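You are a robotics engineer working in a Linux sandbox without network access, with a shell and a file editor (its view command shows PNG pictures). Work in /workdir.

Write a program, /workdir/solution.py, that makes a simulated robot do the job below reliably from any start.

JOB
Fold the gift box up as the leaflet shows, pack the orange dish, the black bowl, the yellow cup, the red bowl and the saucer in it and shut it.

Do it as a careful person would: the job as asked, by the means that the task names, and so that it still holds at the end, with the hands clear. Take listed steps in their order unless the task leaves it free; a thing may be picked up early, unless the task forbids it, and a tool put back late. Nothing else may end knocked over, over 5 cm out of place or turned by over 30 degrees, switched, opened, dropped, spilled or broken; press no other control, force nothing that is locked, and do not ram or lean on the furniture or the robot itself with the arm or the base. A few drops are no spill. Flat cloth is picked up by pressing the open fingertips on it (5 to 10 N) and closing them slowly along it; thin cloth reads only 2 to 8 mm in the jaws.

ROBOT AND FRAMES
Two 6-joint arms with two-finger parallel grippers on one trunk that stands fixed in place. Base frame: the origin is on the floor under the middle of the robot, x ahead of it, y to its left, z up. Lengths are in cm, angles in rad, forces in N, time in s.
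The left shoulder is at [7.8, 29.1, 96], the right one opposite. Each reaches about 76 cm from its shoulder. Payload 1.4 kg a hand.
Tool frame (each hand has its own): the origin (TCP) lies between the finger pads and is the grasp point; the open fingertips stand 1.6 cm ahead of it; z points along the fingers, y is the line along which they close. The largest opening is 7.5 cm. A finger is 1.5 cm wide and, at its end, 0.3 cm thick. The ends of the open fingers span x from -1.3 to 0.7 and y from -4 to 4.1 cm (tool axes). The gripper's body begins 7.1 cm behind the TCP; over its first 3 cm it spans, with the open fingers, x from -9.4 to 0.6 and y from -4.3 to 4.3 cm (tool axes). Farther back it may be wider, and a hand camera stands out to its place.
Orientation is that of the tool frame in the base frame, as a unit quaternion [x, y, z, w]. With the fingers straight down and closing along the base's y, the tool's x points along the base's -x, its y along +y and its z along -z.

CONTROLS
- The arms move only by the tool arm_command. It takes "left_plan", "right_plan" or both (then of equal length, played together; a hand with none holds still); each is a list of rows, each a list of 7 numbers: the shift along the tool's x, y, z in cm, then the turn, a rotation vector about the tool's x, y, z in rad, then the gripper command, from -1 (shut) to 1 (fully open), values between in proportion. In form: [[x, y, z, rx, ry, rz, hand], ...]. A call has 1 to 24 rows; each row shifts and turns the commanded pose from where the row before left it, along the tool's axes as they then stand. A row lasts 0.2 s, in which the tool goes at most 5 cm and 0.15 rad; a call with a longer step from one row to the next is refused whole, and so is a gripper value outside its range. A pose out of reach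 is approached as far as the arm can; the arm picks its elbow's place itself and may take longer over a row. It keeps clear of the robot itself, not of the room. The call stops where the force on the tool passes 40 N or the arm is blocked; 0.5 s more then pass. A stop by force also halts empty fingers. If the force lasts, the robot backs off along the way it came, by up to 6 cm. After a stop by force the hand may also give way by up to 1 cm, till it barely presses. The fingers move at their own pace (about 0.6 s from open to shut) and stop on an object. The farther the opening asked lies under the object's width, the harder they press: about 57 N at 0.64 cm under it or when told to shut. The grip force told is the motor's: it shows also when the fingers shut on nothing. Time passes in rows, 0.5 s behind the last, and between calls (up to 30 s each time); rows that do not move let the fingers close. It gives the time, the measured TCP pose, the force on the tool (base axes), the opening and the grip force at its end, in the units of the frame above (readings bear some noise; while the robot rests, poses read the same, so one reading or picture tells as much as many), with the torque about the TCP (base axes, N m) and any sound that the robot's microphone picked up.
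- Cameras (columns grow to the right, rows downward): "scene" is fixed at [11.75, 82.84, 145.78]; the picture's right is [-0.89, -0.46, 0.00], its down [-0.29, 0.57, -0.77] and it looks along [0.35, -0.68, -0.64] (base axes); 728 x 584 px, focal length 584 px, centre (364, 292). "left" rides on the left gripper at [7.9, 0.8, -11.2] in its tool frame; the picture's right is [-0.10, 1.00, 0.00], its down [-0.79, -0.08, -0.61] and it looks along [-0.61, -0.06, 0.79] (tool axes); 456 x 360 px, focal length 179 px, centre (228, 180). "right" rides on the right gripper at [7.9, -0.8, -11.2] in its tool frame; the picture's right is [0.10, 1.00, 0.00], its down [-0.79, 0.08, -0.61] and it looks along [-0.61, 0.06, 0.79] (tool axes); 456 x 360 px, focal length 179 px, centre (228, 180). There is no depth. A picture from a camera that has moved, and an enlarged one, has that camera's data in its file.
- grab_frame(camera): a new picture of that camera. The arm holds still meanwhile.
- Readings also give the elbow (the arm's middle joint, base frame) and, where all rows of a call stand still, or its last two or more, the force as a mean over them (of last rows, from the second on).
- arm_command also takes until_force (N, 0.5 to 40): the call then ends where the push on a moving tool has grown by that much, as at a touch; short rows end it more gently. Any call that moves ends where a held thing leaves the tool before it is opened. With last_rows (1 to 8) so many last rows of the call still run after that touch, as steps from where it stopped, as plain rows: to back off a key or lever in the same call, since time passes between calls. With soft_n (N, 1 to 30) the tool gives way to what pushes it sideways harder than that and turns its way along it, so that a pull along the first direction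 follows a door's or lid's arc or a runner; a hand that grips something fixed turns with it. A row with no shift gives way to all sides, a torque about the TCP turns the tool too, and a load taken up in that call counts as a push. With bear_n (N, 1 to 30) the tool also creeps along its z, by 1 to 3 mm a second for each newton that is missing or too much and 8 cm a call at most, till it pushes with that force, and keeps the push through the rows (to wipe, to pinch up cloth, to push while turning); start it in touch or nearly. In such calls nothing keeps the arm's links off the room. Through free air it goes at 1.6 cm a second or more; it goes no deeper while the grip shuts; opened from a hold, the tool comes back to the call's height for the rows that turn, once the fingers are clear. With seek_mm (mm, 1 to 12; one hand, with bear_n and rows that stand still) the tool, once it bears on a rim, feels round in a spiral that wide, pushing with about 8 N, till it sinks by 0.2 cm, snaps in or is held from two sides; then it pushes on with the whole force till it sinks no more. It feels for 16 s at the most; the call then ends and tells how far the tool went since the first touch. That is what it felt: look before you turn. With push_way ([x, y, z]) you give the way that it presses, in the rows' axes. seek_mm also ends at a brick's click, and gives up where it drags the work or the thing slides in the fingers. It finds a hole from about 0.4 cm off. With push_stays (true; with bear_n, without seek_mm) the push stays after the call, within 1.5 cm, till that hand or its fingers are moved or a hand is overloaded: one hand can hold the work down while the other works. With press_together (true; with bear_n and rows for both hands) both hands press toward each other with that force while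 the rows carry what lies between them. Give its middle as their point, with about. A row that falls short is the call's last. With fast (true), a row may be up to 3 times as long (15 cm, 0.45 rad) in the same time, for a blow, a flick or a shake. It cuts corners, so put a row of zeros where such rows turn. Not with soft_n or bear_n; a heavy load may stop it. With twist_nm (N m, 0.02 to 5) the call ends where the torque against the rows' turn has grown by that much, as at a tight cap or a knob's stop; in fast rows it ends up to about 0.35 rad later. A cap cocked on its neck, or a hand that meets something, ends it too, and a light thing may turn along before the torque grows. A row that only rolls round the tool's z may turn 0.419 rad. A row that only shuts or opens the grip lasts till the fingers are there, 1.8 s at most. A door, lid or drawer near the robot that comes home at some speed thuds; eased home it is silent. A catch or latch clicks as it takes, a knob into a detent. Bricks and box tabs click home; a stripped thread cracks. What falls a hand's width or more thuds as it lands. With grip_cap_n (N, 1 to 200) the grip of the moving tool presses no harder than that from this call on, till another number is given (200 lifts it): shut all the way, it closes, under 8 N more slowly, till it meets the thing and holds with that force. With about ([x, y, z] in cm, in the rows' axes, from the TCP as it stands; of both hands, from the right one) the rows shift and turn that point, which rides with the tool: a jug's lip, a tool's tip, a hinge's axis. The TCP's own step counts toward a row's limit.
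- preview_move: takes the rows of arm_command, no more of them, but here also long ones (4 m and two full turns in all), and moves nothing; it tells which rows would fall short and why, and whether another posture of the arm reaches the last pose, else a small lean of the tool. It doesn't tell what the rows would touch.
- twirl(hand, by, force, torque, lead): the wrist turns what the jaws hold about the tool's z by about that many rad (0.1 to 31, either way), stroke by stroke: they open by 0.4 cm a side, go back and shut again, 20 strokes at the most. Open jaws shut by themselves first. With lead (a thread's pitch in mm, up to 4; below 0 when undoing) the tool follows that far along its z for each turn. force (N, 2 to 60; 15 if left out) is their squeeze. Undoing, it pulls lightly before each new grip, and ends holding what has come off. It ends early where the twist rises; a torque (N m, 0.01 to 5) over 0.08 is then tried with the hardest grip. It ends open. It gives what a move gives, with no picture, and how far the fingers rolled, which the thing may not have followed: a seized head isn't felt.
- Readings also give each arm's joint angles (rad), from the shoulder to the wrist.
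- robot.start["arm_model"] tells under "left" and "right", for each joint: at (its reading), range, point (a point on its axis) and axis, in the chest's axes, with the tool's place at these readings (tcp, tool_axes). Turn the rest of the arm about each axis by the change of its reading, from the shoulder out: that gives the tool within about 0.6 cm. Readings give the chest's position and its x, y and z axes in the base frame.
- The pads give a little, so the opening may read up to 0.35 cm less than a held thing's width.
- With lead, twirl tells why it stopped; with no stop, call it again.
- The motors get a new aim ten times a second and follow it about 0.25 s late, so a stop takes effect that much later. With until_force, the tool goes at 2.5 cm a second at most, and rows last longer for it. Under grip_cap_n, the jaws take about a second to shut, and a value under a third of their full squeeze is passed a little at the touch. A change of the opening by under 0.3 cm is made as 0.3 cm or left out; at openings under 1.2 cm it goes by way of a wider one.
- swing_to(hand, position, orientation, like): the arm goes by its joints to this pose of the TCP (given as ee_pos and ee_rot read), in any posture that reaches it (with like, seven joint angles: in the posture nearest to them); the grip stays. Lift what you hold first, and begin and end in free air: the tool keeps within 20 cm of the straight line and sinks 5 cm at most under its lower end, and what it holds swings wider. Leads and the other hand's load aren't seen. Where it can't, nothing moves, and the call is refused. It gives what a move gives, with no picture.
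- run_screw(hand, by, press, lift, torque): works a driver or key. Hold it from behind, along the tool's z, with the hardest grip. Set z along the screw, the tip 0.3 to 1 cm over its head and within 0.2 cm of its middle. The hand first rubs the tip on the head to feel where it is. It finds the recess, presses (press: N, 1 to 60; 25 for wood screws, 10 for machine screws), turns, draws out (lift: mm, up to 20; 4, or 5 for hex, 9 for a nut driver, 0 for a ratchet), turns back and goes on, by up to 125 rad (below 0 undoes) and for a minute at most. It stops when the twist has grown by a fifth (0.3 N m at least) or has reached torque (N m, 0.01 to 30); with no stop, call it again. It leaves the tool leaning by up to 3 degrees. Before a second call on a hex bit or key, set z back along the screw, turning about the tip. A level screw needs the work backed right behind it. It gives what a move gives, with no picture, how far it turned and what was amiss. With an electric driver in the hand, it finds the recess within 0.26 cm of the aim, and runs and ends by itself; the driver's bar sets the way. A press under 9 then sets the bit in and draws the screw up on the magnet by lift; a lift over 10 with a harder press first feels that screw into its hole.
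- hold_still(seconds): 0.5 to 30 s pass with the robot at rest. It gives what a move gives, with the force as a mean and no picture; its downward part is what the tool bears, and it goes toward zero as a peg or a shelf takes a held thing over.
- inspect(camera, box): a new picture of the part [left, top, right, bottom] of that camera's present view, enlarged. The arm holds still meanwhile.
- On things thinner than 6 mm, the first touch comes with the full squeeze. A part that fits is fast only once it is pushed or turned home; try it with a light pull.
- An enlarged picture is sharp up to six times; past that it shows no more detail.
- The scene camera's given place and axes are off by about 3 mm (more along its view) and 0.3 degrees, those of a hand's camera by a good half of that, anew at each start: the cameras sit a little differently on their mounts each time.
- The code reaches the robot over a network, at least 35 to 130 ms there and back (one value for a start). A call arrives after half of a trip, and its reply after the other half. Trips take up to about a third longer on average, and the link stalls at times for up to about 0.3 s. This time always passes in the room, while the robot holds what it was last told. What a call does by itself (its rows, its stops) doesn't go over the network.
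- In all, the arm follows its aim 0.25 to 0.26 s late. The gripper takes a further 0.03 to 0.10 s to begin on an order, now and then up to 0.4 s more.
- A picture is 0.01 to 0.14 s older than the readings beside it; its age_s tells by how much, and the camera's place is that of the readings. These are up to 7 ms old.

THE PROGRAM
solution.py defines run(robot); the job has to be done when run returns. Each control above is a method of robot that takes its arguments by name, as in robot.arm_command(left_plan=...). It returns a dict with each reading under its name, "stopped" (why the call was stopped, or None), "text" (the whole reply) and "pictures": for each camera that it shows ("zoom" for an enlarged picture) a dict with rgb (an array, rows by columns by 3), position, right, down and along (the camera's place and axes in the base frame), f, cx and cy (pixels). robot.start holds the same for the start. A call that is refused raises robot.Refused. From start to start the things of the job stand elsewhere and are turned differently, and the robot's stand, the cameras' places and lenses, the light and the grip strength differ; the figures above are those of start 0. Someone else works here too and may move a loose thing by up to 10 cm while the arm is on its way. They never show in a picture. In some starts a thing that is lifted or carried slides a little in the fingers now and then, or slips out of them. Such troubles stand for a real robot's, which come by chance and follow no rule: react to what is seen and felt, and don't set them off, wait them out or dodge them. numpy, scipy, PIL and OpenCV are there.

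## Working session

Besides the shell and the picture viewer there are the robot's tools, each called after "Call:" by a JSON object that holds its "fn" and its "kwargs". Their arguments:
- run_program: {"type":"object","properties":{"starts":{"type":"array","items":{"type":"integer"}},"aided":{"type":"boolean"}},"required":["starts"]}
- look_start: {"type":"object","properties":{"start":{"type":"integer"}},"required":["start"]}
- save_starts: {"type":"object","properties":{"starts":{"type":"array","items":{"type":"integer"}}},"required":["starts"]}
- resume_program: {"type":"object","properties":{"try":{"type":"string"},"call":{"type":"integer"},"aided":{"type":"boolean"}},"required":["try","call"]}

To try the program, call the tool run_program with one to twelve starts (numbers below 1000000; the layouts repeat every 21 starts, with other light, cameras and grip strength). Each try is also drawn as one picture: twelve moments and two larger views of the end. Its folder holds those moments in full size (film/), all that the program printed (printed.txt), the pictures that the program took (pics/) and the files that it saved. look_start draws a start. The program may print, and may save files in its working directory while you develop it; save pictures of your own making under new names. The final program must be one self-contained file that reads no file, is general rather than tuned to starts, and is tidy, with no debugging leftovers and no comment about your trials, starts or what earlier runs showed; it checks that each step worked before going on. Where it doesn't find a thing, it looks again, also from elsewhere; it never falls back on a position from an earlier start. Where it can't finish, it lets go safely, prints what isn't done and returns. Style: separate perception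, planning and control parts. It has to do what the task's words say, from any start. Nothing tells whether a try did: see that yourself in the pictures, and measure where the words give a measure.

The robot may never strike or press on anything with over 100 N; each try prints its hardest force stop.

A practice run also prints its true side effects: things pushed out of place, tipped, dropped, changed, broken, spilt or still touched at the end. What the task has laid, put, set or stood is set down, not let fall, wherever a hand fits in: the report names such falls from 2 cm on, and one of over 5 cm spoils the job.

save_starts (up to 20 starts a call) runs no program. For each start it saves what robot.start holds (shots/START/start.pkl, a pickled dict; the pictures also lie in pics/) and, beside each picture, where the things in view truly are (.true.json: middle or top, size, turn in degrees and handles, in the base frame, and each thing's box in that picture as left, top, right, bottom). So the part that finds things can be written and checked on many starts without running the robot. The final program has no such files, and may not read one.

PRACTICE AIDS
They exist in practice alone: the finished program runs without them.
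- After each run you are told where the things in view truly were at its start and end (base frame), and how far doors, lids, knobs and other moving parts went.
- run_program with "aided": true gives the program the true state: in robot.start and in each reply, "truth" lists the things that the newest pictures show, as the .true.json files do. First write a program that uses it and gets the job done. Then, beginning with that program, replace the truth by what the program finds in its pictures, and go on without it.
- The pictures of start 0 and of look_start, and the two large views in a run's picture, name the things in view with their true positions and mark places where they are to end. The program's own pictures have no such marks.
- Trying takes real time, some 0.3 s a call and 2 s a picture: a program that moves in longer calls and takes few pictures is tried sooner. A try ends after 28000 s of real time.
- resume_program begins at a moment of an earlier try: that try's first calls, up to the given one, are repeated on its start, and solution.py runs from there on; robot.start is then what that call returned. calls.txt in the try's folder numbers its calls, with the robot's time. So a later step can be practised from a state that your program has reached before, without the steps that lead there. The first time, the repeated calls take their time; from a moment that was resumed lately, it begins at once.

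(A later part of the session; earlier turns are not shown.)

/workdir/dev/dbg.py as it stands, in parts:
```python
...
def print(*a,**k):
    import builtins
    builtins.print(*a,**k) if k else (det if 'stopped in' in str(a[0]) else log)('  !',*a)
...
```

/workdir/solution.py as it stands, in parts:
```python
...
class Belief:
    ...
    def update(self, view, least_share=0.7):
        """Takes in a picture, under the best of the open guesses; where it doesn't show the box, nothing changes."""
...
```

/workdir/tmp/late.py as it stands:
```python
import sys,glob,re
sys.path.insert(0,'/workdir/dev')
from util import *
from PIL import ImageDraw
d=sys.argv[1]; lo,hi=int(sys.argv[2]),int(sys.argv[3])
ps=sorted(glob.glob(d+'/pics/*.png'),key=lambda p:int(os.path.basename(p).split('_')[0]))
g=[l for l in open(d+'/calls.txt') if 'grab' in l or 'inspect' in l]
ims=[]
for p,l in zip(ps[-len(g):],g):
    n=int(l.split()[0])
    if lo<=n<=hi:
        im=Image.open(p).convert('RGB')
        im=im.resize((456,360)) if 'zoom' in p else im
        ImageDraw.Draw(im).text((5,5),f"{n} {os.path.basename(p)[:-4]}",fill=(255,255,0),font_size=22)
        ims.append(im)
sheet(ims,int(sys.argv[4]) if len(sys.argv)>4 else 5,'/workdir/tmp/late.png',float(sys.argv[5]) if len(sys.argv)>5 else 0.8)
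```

```bash
cd /workdir && cat src/e_control.py
```

```text
# ======================================================================================
# Control
# ======================================================================================

class Arm:
    """One arm: turns goals into rows, allowing for its calibration, friction and softness."""

    def __init__(self, hand, belief, reply):
        self.hand, self.belief = hand, belief
        self.q = None
        self.read(reply)
        self.aim = self.q.copy()            # joint angles last commanded
        self.aim_pose = self.read_pose
        self.heading = np.zeros(6)          # the way each joint last went
        self.grip = self.opening
        self.goal = Goal(self.point(), self.pose()[1])

    def read(self, reply):
        q = np.array(reply[self.hand + "_joint angles"])[[0, 1, 3, 4, 5, 6]]
        if self.q is not None:
            self.belief.arm_moved(self.hand, q - self.q)
        self.q = q
        self.read_pose = (np.array(reply[self.hand + "_ee_pos"]),
                          Rotation.from_quat(reply[self.hand + "_ee_rot"]).as_matrix())
        self.opening = reply[self.hand + "_opening"]
        self.squeeze = reply[self.hand + "_grasp_force"]
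        self.wrench = np.array([*reply[self.hand + "_wrist_force"], *reply[self.hand + "_moment"]])

    @property
    def strain(self):
        """Each joint's lag behind its command: its torque over its stiffness."""
        return self.aim - self.q

    def twist_per_state(self):
        return self.belief.arm_twist(self.hand, self.q, self.strain)

    def pose(self):
        """The true TCP and orientation, as far as they are known."""
        twist = self.twist_per_state() @ self.belief.mean
        return self.read_pose[0] + twist[:3], turn(twist[3:]) @ self.read_pose[1]

    def point(self, at=TIP):
        tcp, rot = self.pose()
        return tcp + rot @ at

    def load(self, at=TIP):
        """The force that the tool exerts at a point, from the joints' lag."""
        tcp, rot = self.read_pose
        per_newton = jacobian(self.hand, self.q, tcp + rot @ at)[:3].T / 100 / JOINT_STIFFNESS[:, None]
        lag = self.strain - JOINT_SLACK * self.heading
        return np.linalg.lstsq(per_newton / JOINT_SLACK[:, None], lag / JOINT_SLACK, rcond=None)[0]

    def lag_for(self, q, goal):
        tcp, rot = forward(self.hand, q)
        lag = give(self.hand, q, tcp + rot @ goal.at, goal.force, goal.moment)
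        return lag / max(1.0, overreach(self.hand, q, lag))

    def posture(self):
        """The joint angles of a faultless arm that had its tool where this one truly is."""
        q = inverse(self.hand, *self.pose())
        return q if joint_margin(q) > -0.2 else self.q

    def joints_for(self, goal, guess):
        """The readings at which the tool is truly at a goal, and the lag that exerts its load."""
        q = guess
        for _ in range(3):
            lag = self.lag_for(q, goal)
            twist = self.belief.arm_twist(self.hand, q, lag) @ self.belief.mean
            q = nearest_posture(self.hand, goal.tcp - twist[:3], turn(-twist[3:]) @ goal.rot)
            if joint_margin(q) < -0.1:
                raise Setback(f"the {self.hand} hand can't reach {np.round(goal.point)}")
        return q, self.lag_for(q, goal)

    def waypoints(self, goals, step, turn_step):
        """Goals a row apart, from where the tool is; a load sets in gently, as the tool may not be in touch yet."""
        last = self.goal.but(point=self.point(self.goal.at), rot=self.pose()[1])
        for goal in goals:
            count = None
            while count != 1:
                distance = np.linalg.norm(goal.point - last.tcp - last.rot @ goal.at)
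                force_step = min(6.0, 1.2 + 0.5 * np.linalg.norm(last.force))
                count = math.ceil(max(1, distance / step, np.linalg.norm(rotvec_of(last.rot.T @ goal.rot)) / turn_step,
                                      np.linalg.norm(goal.force - last.force) / force_step) - 1e-6)
                last = last.toward(goal, 1 / count)
                yield last

    def aims(self, goals, step, turn_step):
        """Joint commands with finger openings, one a row."""
        q, lag, aims = self.q, self.lag_for(self.q, self.goal), []
        for goal in self.waypoints(goals, step, turn_step):
            q_next, lag_next = self.joints_for(goal, q)
            self.heading = np.where(np.abs(q_next - q) > 0.0015, np.sign(q_next - q),
                                    np.where(np.abs(lag_next - lag) > 0.003, np.sign(lag_next - lag), self.heading))
            q, lag = q_next, lag_next
            if goal.opening is not None:
                self.grip = goal.opening
            aims.append((q + lag + JOINT_SLACK * self.heading, self.grip))
        self.goal = goals[-1]
        return aims

    def rows(self, aims):
        rows = []
        for aim, grip in aims:
            self.aim = np.clip(aim, JOINT_LOW, JOINT_HIGH)
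            (tcp, rot), (tcp_next, rot_next) = self.aim_pose, forward(self.hand, self.aim)
            spin = rotvec_of(rot.T @ rot_next)
            count = math.ceil(max(1, np.linalg.norm(tcp_next - tcp) / 4.9, np.linalg.norm(spin) / 0.148))
            for i in range(count):
                shift = (rot @ turn(spin * i / count)).T @ (tcp_next - tcp) / count
                rows.append([*shift.tolist(), *(spin / count).tolist(),
                             float(np.clip(2 * grip / FULL_OPENING - 1, -1, 1))])
            self.aim_pose = tcp_next, rot_next
        return rows

    def note_free(self):
        """After a move through free air, only friction keeps the joints from their command."""
        self.aim = self.q + JOINT_SLACK * self.heading
        self.aim_pose = forward(self.hand, self.aim)

    def infer_command(self):
        """The robot has not taken the rows as given; the motors' torque tells where its command is."""
        self.aim = self.q - give(self.hand, self.q, self.read_pose[0], self.wrench[:3], 100 * self.wrench[3:])
        self.aim_pose = forward(self.hand, self.aim)
        self.goal = Goal(self.point(), self.pose()[1], force=self.load())

    def forget_command(self):
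        """At a stop of either arm, the robot sets its commanded poses to the measured ones."""
        self.aim, self.aim_pose = self.q.copy(), self.read_pose
        self.heading = np.zeros(6)
        self.goal = Goal(self.point(), self.pose()[1])


class Rig:
    """Both arms and the cameras."""

    def __init__(self, robot):
        self.robot = robot
        self.belief = Belief()
        self.arms = {hand: Arm(hand, self.belief, robot.start) for hand in HANDS}
        self.scene_picture = robot.start["pictures"]["scene"]
        self.clicks = 0

    @property
    def box(self):
        return self.belief.box

    def call(self, name, **arguments):
        try:
            reply = getattr(self.robot, name)(**arguments)
        except self.robot.Refused as refusal:
            for arm in self.arms.values():
                arm.infer_command()
            raise Setback(f"a call was refused: {refusal}") from refusal
        if "left_joint angles" in reply:
            for arm in self.arms.values():
                arm.read(reply)
        self.clicks += reply["text"].partition("heard:")[2].partition("\n")[0].count("click")
        if self.clicks >= 2 and not self.belief.locked:
            self.belief.lock()
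        return reply

    def play(self, plans, **options):
        """Sends rows, which have to be played to their end."""
        length = max(len(rows) for rows in plans.values())
        for rows in plans.values():
            rows += [[0.0] * 6 + rows[-1][6:]] * (length - len(rows))
        for first in range(0, length, 24):
            reply = self.call("arm_command", **options,
                              **{hand + "_plan": rows[first:first + 24] for hand, rows in plans.items()})
            if reply["stopped"]:
                for arm in self.arms.values():
                    arm.forget_command()
                raise Setback(reply["stopped"])
            if "out of reach" in reply["text"]:
                for hand in plans:
                    self.arms[hand].infer_command()
                raise Setback("a move fell short")

    def move(self, goals, speed=10.0, free=False, dwell=0, **options):
        """Takes hands through lists of goals at about that many cm a second."""
        plans = {}
        for hand, path in goals.items():
            arm = self.arms[hand]
            aims = arm.aims(path, speed * 0.2, min(0.13, speed * 0.025))
            plans[hand] = arm.rows(aims + aims[-1:] * dwell)
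        self.play(plans, **options)
        if free:
            for hand in goals:
                self.arms[hand].note_free()

    def settle(self, hand, goal, tolerance=0.25, speed=10.0):
        """Moves through free air and corrects until the tool is at the goal."""
        arm = self.arms[hand]
        for _ in range(3):
            self.move({hand: [goal]}, speed, free=True)
            if (np.linalg.norm(arm.point(goal.at) - goal.point) < tolerance
                    and np.linalg.norm(rotvec_of(arm.pose()[1].T @ goal.rot)) < tolerance / 10):
                break

    def view(self, camera, picture=None):
        """A picture with its camera corrected and the robot's own parts masked."""
        if picture is None:
            picture = self.call("grab_frame", camera=camera)["pictures"][camera]
        if camera == "scene":
            matrix = np.zeros((6, len(self.belief.mean)))
            matrix[:, Belief.SCENE] = np.eye(6)
            view = View(picture, np.array(picture["position"], float), matrix)
        else:
            view = View(picture, self.arms[camera].read_pose[0], self.arms[camera].twist_per_state())
        view.correct(self.belief.mean)
        for hand, arm in self.arms.items():
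            tcp, rot = arm.pose()
            hulls = [hull @ rot.T + tcp for hull in hand_hulls(arm.opening)]
            if hand == camera:
                hulls = hulls[:-2]
            else:
                hulls += link_hulls(hand, arm.q)
            for hull in hulls:
                view.hide(hull, 0.15 if hand == camera else 0.5)
        return view

    def scene_close_up(self, centre, radius):
        """An enlarged view from the scene camera."""
        whole = self.view("scene", self.scene_picture)
        pixel, depth = whole.project(centre)
        height, width = whole.hidden.shape
        half = min(radius * whole.f / depth / height * 2, 1.0) * vec(width, height) / 2
        pixel = np.clip(pixel, half, vec(width, height) - half)
        window = [int(v) for v in (*(pixel - half), *(pixel + half))]
        return self.view("scene", self.call("inspect", camera="scene", box=window)["pictures"]["zoom"])
```

```bash
cd /workdir && cat > tmp/peek.py <<'E'
def run(robot):
    s=robot.start
    for k in s:
        if k.startswith(('left_','right_')) and ('pos' in k or 'force' in k or 'opening' in k): print(k,s[k])
    T={}
    for c in ('scene','left','right'):
        r=robot.grab_frame(camera=c); T.update({t['name']:t for t in r.get('truth',[])})
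    for n,t in T.items():
        if n in('gift box','gift box lid','gift box back wall','gift box lid flap'): print(n,{k:t[k] for k in('centre','yaw','tilt','now') if k in t})
    robot.inspect(camera='scene',box=[230,230,530,470])
E
cp tmp/peek.py solution.py; sed -n '/^class Motion/,/^class Looking/p' src/f_job.py
```

```text
class Motion:
    """Moves that all tasks are made of."""

    def __init__(self, robot):
        self.rig, self.room = Rig(robot), Room()
        self.planner, self.arms, self.belief = Planner(self.room), self.rig.arms, self.rig.belief

    @property
    def box(self):
        return self.belief.box

    def balls(self, hand):
        return arm_balls(hand, self.arms[hand].posture(), self.arms[hand].opening)

    def clearance(self, hand, opening, held=None):
        shapes = [self.box] + [box for box, _ in self.belief.open_guesses()]
        return self.planner.clearance(hand, opening, shapes, self.balls(OTHER[hand]), held)

    def travel(self, hand, goal, held=None):
        """Takes a hand through free air to a goal; the jaws stay as they are if they hold a dish, and else run free."""
        route = self.planner.route(hand, self.arms[hand].posture(), nearest_posture(hand, goal.tcp, goal.rot),
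                                   self.clearance(hand, goal.opening, held))
        self.rig.move({hand: [step.but(opening=None if held else goal.opening) for step in route]},
                      16 if held else 22, free=True, **({} if held else {"grip_cap_n": 200}))

    def rest(self, hand):
        goal = Goal(vec(27, 44 * HANDS[hand], TABLE + 24), DOWN, TIP, FULL_OPENING)
        if np.linalg.norm(self.arms[hand].point() - goal.point) > 5:
            self.travel(hand, goal)

    def lift(self, hand, height, opening=0.0):
        """Takes the load off a hand, opens it slowly and raises it."""
        arm = self.arms[hand]
        goal = unloaded(arm.goal).but(point=arm.point(arm.goal.at))
        path = [goal] + [goal.but(opening=part * opening) for part in (0.5, 0.7, 0.85, 1, 1) if opening]
        self.insist(hand, path + [path[-1].but(height * UP)], 10, free=True)

    def insist(self, hand, path, speed, against=None, **options):
        """Follows a path under load, while a hand that holds the box takes up half of the sideways push.

        Jaws that close round a turning panel may be taken for a lost grip; the other hand, which
        that stop unloads, then presses anew, and the path goes on.
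        """
        arm, pressing = self.arms[hand], self.arms[OTHER[hand]].goal
        for stops in itertools.count():
            goals = {hand: path}
            if against:
                goals[OTHER[hand]] = [against.but(force=against.force - goal.force * vec(0.5, 0.5, 0)) for goal in path]
            try:
                if stops and pressing.force.any():
                    self.rig.move({OTHER[hand]: [pressing]}, 5)
                return self.rig.move(goals, speed, **options)
            except Setback as setback:
                if "left the tool" not in str(setback) or stops == 4:
                    raise
            misses = [np.linalg.norm(arm.point(goal.at) - goal.point) for goal in path]
            path = path[min(int(np.argmin(misses)) + 1, len(path) - 1):]

    def pursue(self, hand, path, ways, offset=NO_FORCE, against=None):
        """Follows a path at an offset that grows, never upward, till the tool is at the end along some base axes.

        Returns the offset.
        """
        arm, end = self.arms[hand], path[-1]
        for _ in range(3):
            self.insist(hand, [goal.but(offset) for goal in path], 5, against, dwell=1, grip_cap_n=200)
            before, path = offset, [end]
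            offset = np.clip(offset + (end.point - arm.point(end.at)) * ways, -3.5, (3.5, 3.5, 0))
            if np.linalg.norm(offset - before) < 0.5:
                break
        return offset

    def land(self, hand, goal):
        """Brings a hand down on a spot, anew if friction in its joints has put it aside, and then loads it."""
        arm, offset = self.arms[hand], np.zeros(3)
        for _ in range(3):
            self.rig.settle(hand, unloaded(goal).but(offset + UP), 0.2, 8)
            lightly = goal.but(offset, force=0.2 * goal.force, moment=0.2 * goal.moment)
            self.insist(hand, [unloaded(lightly), lightly], 4, dwell=1)
            miss = (arm.point(goal.at) - goal.point) * vec(1, 1, 0)
            if np.linalg.norm(miss) < 0.35:
                break
            offset -= 0.8 * miss
        self.insist(hand, [goal.but(offset)], 4, dwell=1)

    def clench(self, hand, goal):
        """Shuts the jaws with their full squeeze; they may stall where they were in touch before."""
        arm = self.arms[hand]
        for _ in range(3):
            self.insist(hand, [goal.but(opening=0.0)], 4, dwell=4, grip_cap_n=200)
            if arm.squeeze > 35:
                break
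            self.insist(hand, [goal.but(opening=arm.opening + 1.4)], 4, dwell=3)

    def wait(self, seconds):
        self.rig.call("hold_still", seconds=seconds)

    def let_go_of_all(self):
        """Frees both hands from whatever they touch, the less loaded one first."""
        for arm in sorted(self.arms.values(), key=lambda arm: arm.goal.force[2], reverse=True):
            for back, up in ((4, 4), (0, 6), (2, 0)):
                here = Goal(arm.point(), arm.pose()[1])
                if here.point[2] > TABLE + 22:
                    break
                try:
                    openings = np.minimum(arm.opening + vec(0.2, 0.5, 0.8, 1.2, 1.6), FULL_OPENING)
                    path = [here] + [here.but(opening=opening) for opening in openings] + [here.backed(back)]
                    self.insist(arm.hand, path + [path[-1].but(up * UP)], 6, free=True)
                    break
                except Setback as setback:
                    print(f"backing off: {setback}")


class Looking(Motion):
```

Call:
{"fn": "resume_program", "kwargs": {"try": "095_start123", "call": 663, "aided": true}}

```text
start 123: the program ran to its end; ended at 1526 s after 4 calls; force stops 0; side effects: market lid is still touched; picture: runs/096_start123/film.png
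truly, at the start (base frame, cm): gift box middle [51.8, 2.6, 74.1], turned 25.0 degrees; orange dish middle [36.8, -24.2, 74.9], turned -56.0 degrees; gift box inside top [51.7, 2.7, 74.3], turned 25.0 degrees; black bowl middle [47.6, -36.3, 75.0], turned -155.0 degrees; yellow cup middle [69.4, -21.4, 75.1], turned 77.0 degrees; red bowl middle [44.4, 44.8, 75.0], turned -105.0 degrees; saucer middle [52.5, 40.9, 74.8], turned -20.0 degrees; gift box lid flap middle [38.1, 31.7, 74.1], turned to 0.0 degrees (shut 90.0, open 0.0); gift box lid middle [42.5, 22.4, 74.1], turned to 0.0 degrees (shut 90.0, open 0.0); gift box right lid wing middle [51.1, 26.8, 74.1], turned to 0.0 degrees (shut 90.0, open 0.0); gift box left lid wing middle [33.6, 18.6, 74.1], turned to 0.0 degrees (shut 90.0, open 0.0)
truly, at the end (base frame, cm): gift box middle [44.4, 0.1, 78.4], turned 2.0 degrees; orange dish middle [39.6, -2.2, 78.4], turned -146.0 degrees; gift box inside top [44.4, 0.2, 78.6], turned 2.0 degrees; black bowl middle [48.8, -5.2, 76.6], turned -36.0 degrees; yellow cup middle [41.5, -5.7, 76.6], turned -137.0 degrees; red bowl middle [51.5, -5.7, 77.9], turned -97.0 degrees; saucer middle [44.8, -2.8, 77.9], turned -113.0 degrees; gift box wall top middle [44.8, -9.6, 78.7], turned to 89.6 degrees (shut 90.0, open 0.0); gift box front wall middle [44.8, -8.7, 76.3], turned to 89.4 degrees (shut 90.0, open 0.0); gift box inner wall middle [44.8, -8.0, 76.7], turned to 89.6 degrees (shut 90.0, open 0.0); gift box left front ear middle [39.5, -8.6, 76.5], turned to 89.6 degrees (shut 90.0, open 0.0); gift box lid middle [44.4, 0.8, 94.0], turned to 15.7 degrees (shut 90.0, open 0.0); gift box left back ear middle [38.8, 5.9, 84.8], turned to 89.0 degrees (shut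 90.0, open 0.0); gift box left lid wing middle [37.1, -1.2, 93.0], turned to 100.1 degrees (shut 90.0, open 0.0); gift box back wall middle [44.1, 6.7, 85.1], turned to 81.9 degrees (shut 90.0, open 0.0); gift box right back ear middle [49.5, 6.3, 84.8], turned to 89.0 degrees (shut 90.0, open 0.0)
truly, parts that move: gift box lid flap turns from 90 (shut) to 0 (open) degrees: 0 at the start, 0 to 127.8 on the way, 74.7 at the end; gift box lid turns from 90 (shut) to 0 (open) degrees: 0 at the start, -1.3 to 27.4 on the way, 15.7 at the end; gift box right lid wing turns from 90 (shut) to 0 (open) degrees: 0 at the start, 0 to 166.5 on the way, 98.7 at the end; gift box left lid wing turns from 90 (shut) to 0 (open) degrees: 0 at the start, 0 to 169.3 on the way, 100.1 at the end; gift box left back ear turns from 90 (shut) to 0 (open) degrees: 0 at the start, -25.4 to 146.8 on the way, 89 at the end; gift box left side turns from 90 (shut) to 0 (open) degrees: -0 at the start, -0 to 147.1 on the way, 89.2 at the end; gift box back wall turns from 90 (shut) to 0 (open) degrees: -0 at the start, -3.5 to 83.5 on the way, 81.9 at the end; gift box left front ear turns from 90 (shut) to 0 (open) degrees: -0 at the start, -25.1 to 146.8 on the way, 89.6 at the end
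left_ee_pos [40.74, 5.19, 91.82]
left_wrist_force [-2.4, 1.2, 1.3]
left_opening 0.0
left_grasp_force 37.5
right_ee_pos [44.4, -8.98, 78.19]
right_wrist_force [-4.2, -0.1, 3.4]
right_opening 2.07
right_grasp_force 0.2
gift box {'centre': [44.4, 0.1, 78.4], 'yaw': 2.0, 'tilt': 30}
gift box lid {'centre': [44.4, 0.8, 94.0], 'now': 15.7}
gift box back wall {'centre': [44.1, 6.7, 85.1], 'now': 81.9}
```

```bash
cd /workdir; ls -t runs | head -2
```

```text
096_start123
095_start123
```

```bash
cd /workdir && cat src/[a-y]_*.py > solution.py; cat runs/092_start117/printed.txt; n=$(wc -l < runs/092_start117/calls.txt); python3 tmp/late.py runs/092_start117 $((n-48)) $n 4 0.8; grep -h -E '^[0-9]+ (Shut|Press)' runs/0[6-9]*/log.txt | cut -c1-130 | tail -60; sed -n '/^def crease_moment/,/^def [a-jl-z]/p' src/b_models.py; grep -n 'TABLE_FRICTION\|strength' src/b_models.py src/a_head.py
```

```text
The box is folded, packed and shut.
1093 Shut lid l(-3.0,-1.0,-0.3,-0.6) 75s 48,-11,0(e0.2) bw 19/18 lid 75/77  nofit[1118]
1121 Shut lid l(3.0,-1.0,-0.3,-0.6) 109s 49,-13,-2(e0.2) bw 19/14 lid 56/61  nofit[1127, 1150, 1151, 1153, 1161]
1171 Shut lid l(-3.0,-1.0,-0.3,-0.8) 70s 47,-7,1(e0.2) bw 19/18 lid 76/78  nofit[1197]
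1200 Shut lid l(3.0,-1.0,-0.3,-0.8) 0s 47,-7,1(e0.2) bw 19/18 lid 76/78  
703 Shut lid l(0.0,-1.0,0.0,-0.8) 67s 41,0,1(e0.7) bw 89 lid 90/91 flap 74/88  
692 Shut lid l(0.0,-1.0,0.0,-0.8) 69s 43,1,-0(e0.4) bw 89 lid 89/94 flap 71/86  
677 Shut lid l(-3.0,-1.0,0.0,-0.8) 68s 44,1,-0(e0.5) bw 90 lid 89/92 flap 73/87  nofit[685]
704 Shut lid l(0.0,-1.0,0.0,-0.8) 70s 39,-0,-9(e0.2) bw 90 lid 89/92 flap 79/88  nofit[708, 713]
626 Shut lid l(0.0,-1.0,0.0,-0.8) 75s 44,0,3(e0.2) bw 40 lid 32±2/27  
655 Shut lid l(-3.0,-1.0,0.0,-0.8) 69s 44,-0,2(e0.1) bw 86 lid 81/82 flap 75/92  nofit[664]
682 Press lid l(4.2) 38s 45,-0,2(e0.3) bw 92 lid 91/88 flap 75/91  
660 Shut lid l(0.0,-1.0,0.0,-0.8) 21s 44,0,1(e0.2) bw 36 lid -0/-0  nofit[669, 670, 671]
688 Shut lid l(0.0,-1.0,0.0,-0.6) 16s 44,-0,1(e0.4) bw 36 lid -0/-1  nofit[696, 697, 698]
727 Shut lid l(-3.0,-1.0,0.0,-0.8) 62s 43,-0,1(e0.3) bw 89 lid 90/93 flap 70/87  
709 Shut lid l(-3.0,-1.0,0.0,-0.8) 74s 46,2,0(e0.8) bw 90 lid 89/92 flap 74/88  nofit[718, 719, 720, 721]
633 Shut lid l(0.0,-1.0,0.0,-0.8) 67s 38,0,-9(e0.4) bw 89 lid 90/92 flap 76/88  nofit[641]
684 Shut lid l(0.0,-1.0,0.0,-0.8) 67s 37,1,-8(e0.5) bw 90 lid 90/93 flap 75/87  nofit[691]
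642 Shut lid l(-3.0,-1.0,0.0,-0.8) 69s 46,1,1(e0.3) bw 89 lid 90/92 flap 78/88  
625 Shut lid l(-3.0,-1.0,0.0,-0.8) 68s 44,1,1(e0.4) bw 89 lid 92/92 flap 71/87  nofit[633]
693 Shut lid l(0.0,-1.0,0.0,-0.8) 74s 47,2,1(e0.5) bw 90 lid 90/92 flap 78/87  nofit[703]
658 Shut lid l(0.0,-1.0,0.0,-0.8) 70s 31,-8,1(e0.7) bw 88 lid 89/92 flap 73/87  nofit[666]
630 Shut lid l(0.0,-1.0,0.0,-0.8) 71s 41,-1,1(e0.2) bw 89 lid 90/92 flap 78/88  nofit[638]
675 Shut lid l(0.0,-1.0,0.0,-0.8) 71s 38,-0,1(e0.1) bw 90 lid 90/92 flap 75/88  nofit[684]
725 Shut lid l(0.0,-1.0,0.0,-0.8) 35s 44,-4,0(e3.6) bw 38 lid 0/-0  nofit[732, 733, 734, 735]
737 Shut lid l(0.0,-1.0,0.0,-0.6) 29s 44,-4,0(e1.0) bw 38 lid -0/-0 flap 79/68  nofit[739, 744, 745, 746]
770 Shut lid l(-3.0,-1.0,0.0,-0.8) 30s 44,-7,3(e3.5) bw 39 lid 1/-0  nofit[776, 777, 778, 779]
792 Shut lid l(-3.0,-1.0,0.0,-0.6) 120s 44,-5,4(e0.5) bw 25/29 lid 3±3/-2  nofit[794, 800, 801, 802, 821]
844 Shut lid l(0.0,-1.0,-0.2,-0.6) 62s 43,-4,5(e0.7) bw 88 lid 90/92 flap 73/87  
695 Shut lid l(0.0,-1.0,0.0,-0.6) 69s 32,12,-6(e0.4) bw 87 lid 85/85 flap 73/92  nofit[702, 703]
679 Shut lid l(0.0,-1.0,0.0,-0.8) 69s 43,2,1(e0.6) bw 89 lid 89/92 flap 78/88  nofit[686]
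826 Shut lid l(-3.0,-1.0,0.0,-0.8) 68s 46,1,0(e0.4) bw 90 lid 89/92 flap 76/88  nofit[833]
634 Shut lid l(0.0,-1.0,0.0,-0.8) 69s 41,1,-0(e0.7) bw 89 lid 89/94 flap 74/86  nofit[642]
817 Shut lid l(0.0,-1.0,0.0,-0.8) 73s 37,-4,-9(e0.3) bw 91 lid 87/93 flap 77/87  nofit[826]
673 Shut lid l(0.0,-1.0,0.0,-0.8) 70s 43,0,0(e0.3) bw 89 lid 90/92 flap 76/88  nofit[681]
698 Shut lid l(0.0,-1.0,0.0,-0.8) 71s 44,1,1(e0.6) bw 89 lid 90/92 flap 80/88  nofit[705, 706]
626 Shut lid l(0.0,-1.0,0.0,-0.8) 16s 38,-3,-9(e0.6) bw 37 lid 0  
638 Shut lid l(0.0,-1.0,0.0,-0.6) 69s 38,-3,-9(e0.4) bw 89 lid 90/92 flap 78/88  
694 Shut lid l(0.0,-1.0,0.0,-0.8) 12s 40,1,-1(e0.3) bw 38 lid 0  
705 Shut lid l(0.0,-1.0,0.0,-0.6) 62s 40,1,-0(e0.5) bw 91 lid 88/93 flap 77/87  nofit[711]
724 Shut lid l(-3.0,-1.0,0.0,-0.8) 12s 44,0,1(e0.4) bw 37 lid -1  
736 Shut lid l(0.0,-1.0,0.0,-0.8) 70s 44,-0,2(e0.5) bw 90 lid 89/92 flap 74/87  
685 Shut lid l(0.0,-1.0,0.0,-0.6) 11s 31,12,-7(e0.2) bw 38 lid -1  
695 Shut lid l(3.0,-1.0,-0.2,-0.8) 72s 30,12,-7(e0.5) bw 90 lid 91/93 flap 73/87  nofit[702, 703]
765 Shut lid l(-3.0,-1.0,0.0,-0.8) 10s 44,0,10(e0.2) bw 37/36 lid 0  
774 Shut lid l(-3.0,-1.0,0.0,-0.6) 67s 44,0,11(e0.2) bw 87 lid 92/92 flap 75/88  nofit[782]
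725 Shut lid l(0.0,-1.0,0.0,-0.8) 18s 47,4,9(e0.4) bw 38/36 lid -1  
738 Shut lid l(-3.0,-1.0,0.0,-0.8) 71s 47,4,9(e0.4) bw 90 lid 91/92 flap 79/87  nofit[745]
615 Shut lid l(0.0,-1.0,0.0,-0.8) 12s 35,-7,-9(e0.5) bw 37 lid -1  
625 Shut lid l(0.0,-1.0,0.0,-0.6) 67s 35,-7,-8(e0.3) bw 87 lid 92/92 flap 73/87  nofit[633]
726 Shut lid l(0.0,-1.0,0.0,-0.8) 12s 38,-4,-10(e0.2) bw 39/38 lid 0  
736 Shut lid l(0.0,-1.0,0.0,-0.6) 68s 38,-4,-10(e0.0) bw 86 lid 92/93 flap 78/87  nofit[742, 743, 744]
612 Shut lid l(0.0,-1.0,0.0,-0.8) 19s 38,-1,-10(e0.3) bw 37/32 lid 1  
628 Shut lid l(0.0,-1.0,0.0,-0.6) 71s 38,-2,-10(e0.4) bw 90 lid 87/92 flap 73/88  
722 Shut lid l(-3.0,-1.0,0.0,-0.8) 16s 46,1,1(e0.0) bw 38 lid 1  
737 Shut lid l(-3.0,-1.0,0.0,-0.6) 17s 46,1,1(e0.1) bw 38 lid 1  
750 Shut lid l(0.0,-1.0,0.0,-0.8) 73s 46,1,1(e0.3) bw 89 lid 92/94 flap 73/86  
664 Shut lid l(-3.0,-1.0,0.0,-0.8) 9s 44,-0,0(e0.4) bw 38 lid -1  
676 Shut lid l(-3.0,-1.0,0.0,-0.6) 66s 45,-0,1(e0.6) bw 91 lid 88/92 flap 75/88  
644 Shut lid l(0.0,-1.0,0.0,-0.8) 12s 43,-0,-1(e0.2) bw 38 lid 2  
658 Shut lid l(0.0,-1.0,0.0,-0.6) 66s 44,-0,-0(e0.4) bw 89 lid 90/92 flap 75/88  nofit[665]
def crease_moment(name, angle, rest):
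    """What it takes to hold a panel at an angle, when it lay at rest at another."""
    return PANELS[name].strength * min(1.0, (angle - rest) / (rest / CREASE_KEEPS + CREASE_YIELD - rest))


class Box:
    """Where the box stands, how far each crease is folded, whether the tabs are home and what lies where in it."""

    def __init__(self, x, y, yaw, angles=None, locked=False, contents=()):
        self.x, self.y, self.yaw = x, y, yaw
        self.angles = dict(angles or dict.fromkeys(NAMES[1:], 0.0))
        self.locked, self.contents = locked, dict(contents)

    @property
    def place(self):
        return vec(self.x, self.y, self.yaw)

    def copy(self, **changes):
        box = self.placed(*self.place)
        box.angles.update(changes)
        return box

    def fold(self, name):
        """A panel's angle; the inner wall's is taken over both creases at the top of the front wall."""
        return sum(self.angles[crease] for crease in creases_of(name))

    def folded(self, name, angle):
        return self.copy(**dict.fromkeys(creases_of(name), angle / len(creases_of(name))))

    def without(self, dish):
        box = self.copy()
        del box.contents[dish]
        return box

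    def in_lids_way(self):
        """The packed dishes that the flap or a wing would come down on."""
        return [name for name, (x, y, _) in self.contents.items() if max(abs(x) - 0.2, -y) + DISHES[name].radius > 7.15]

    def placed(self, x, y, yaw):
        return Box(x, y, yaw, self.angles, self.locked, self.contents)

    @property
    def rot(self):
        return rz(self.yaw)

    def point(self, local):
        return vec(self.x, self.y, TABLE) + self.rot @ np.asarray(local, float)

    def local(self, point):
        return (np.asarray(point, float) - vec(self.x, self.y, TABLE)) @ self.rot

    def frames(self):
        """Per panel (R, t), taking points of the flat blank's middle plane to the base frame."""
        frames = {"floor": (self.rot, vec(self.x, self.y, TABLE + CARD / 2))}
        for name in NAMES[1:]:
            panel = PANELS[name]
            rot, shift = frames[panel.parent]
            own = turn(panel.axis * self.angles[name])
            frames[name] = (rot @ own, shift + rot @ (panel.hinge - own @ panel.hinge))
        return frames

    def hinge(self, name):
        """A crease's middle, its axis, and the outward and upward ways of its panel at angle 0."""
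        panel = PANELS[name]
        rot, shift = self.frames()[panel.parent]
        return rot @ panel.hinge + shift, rot @ panel.axis, rot @ panel.outward, rot[:, 2]


def inside(outline, points):
src/b_models.py:180:TABLE_FRICTION = 0.4
src/b_models.py:195:        self.strength = CREASE_STRENGTH * np.ptp((self.outline - hinge) @ self.axis[:2])
src/b_models.py:255:    return PANELS[name].strength * min(1.0, (angle - rest) / (rest / CREASE_KEEPS + CREASE_YIELD - rest))
```

View /workdir/tmp/late.png

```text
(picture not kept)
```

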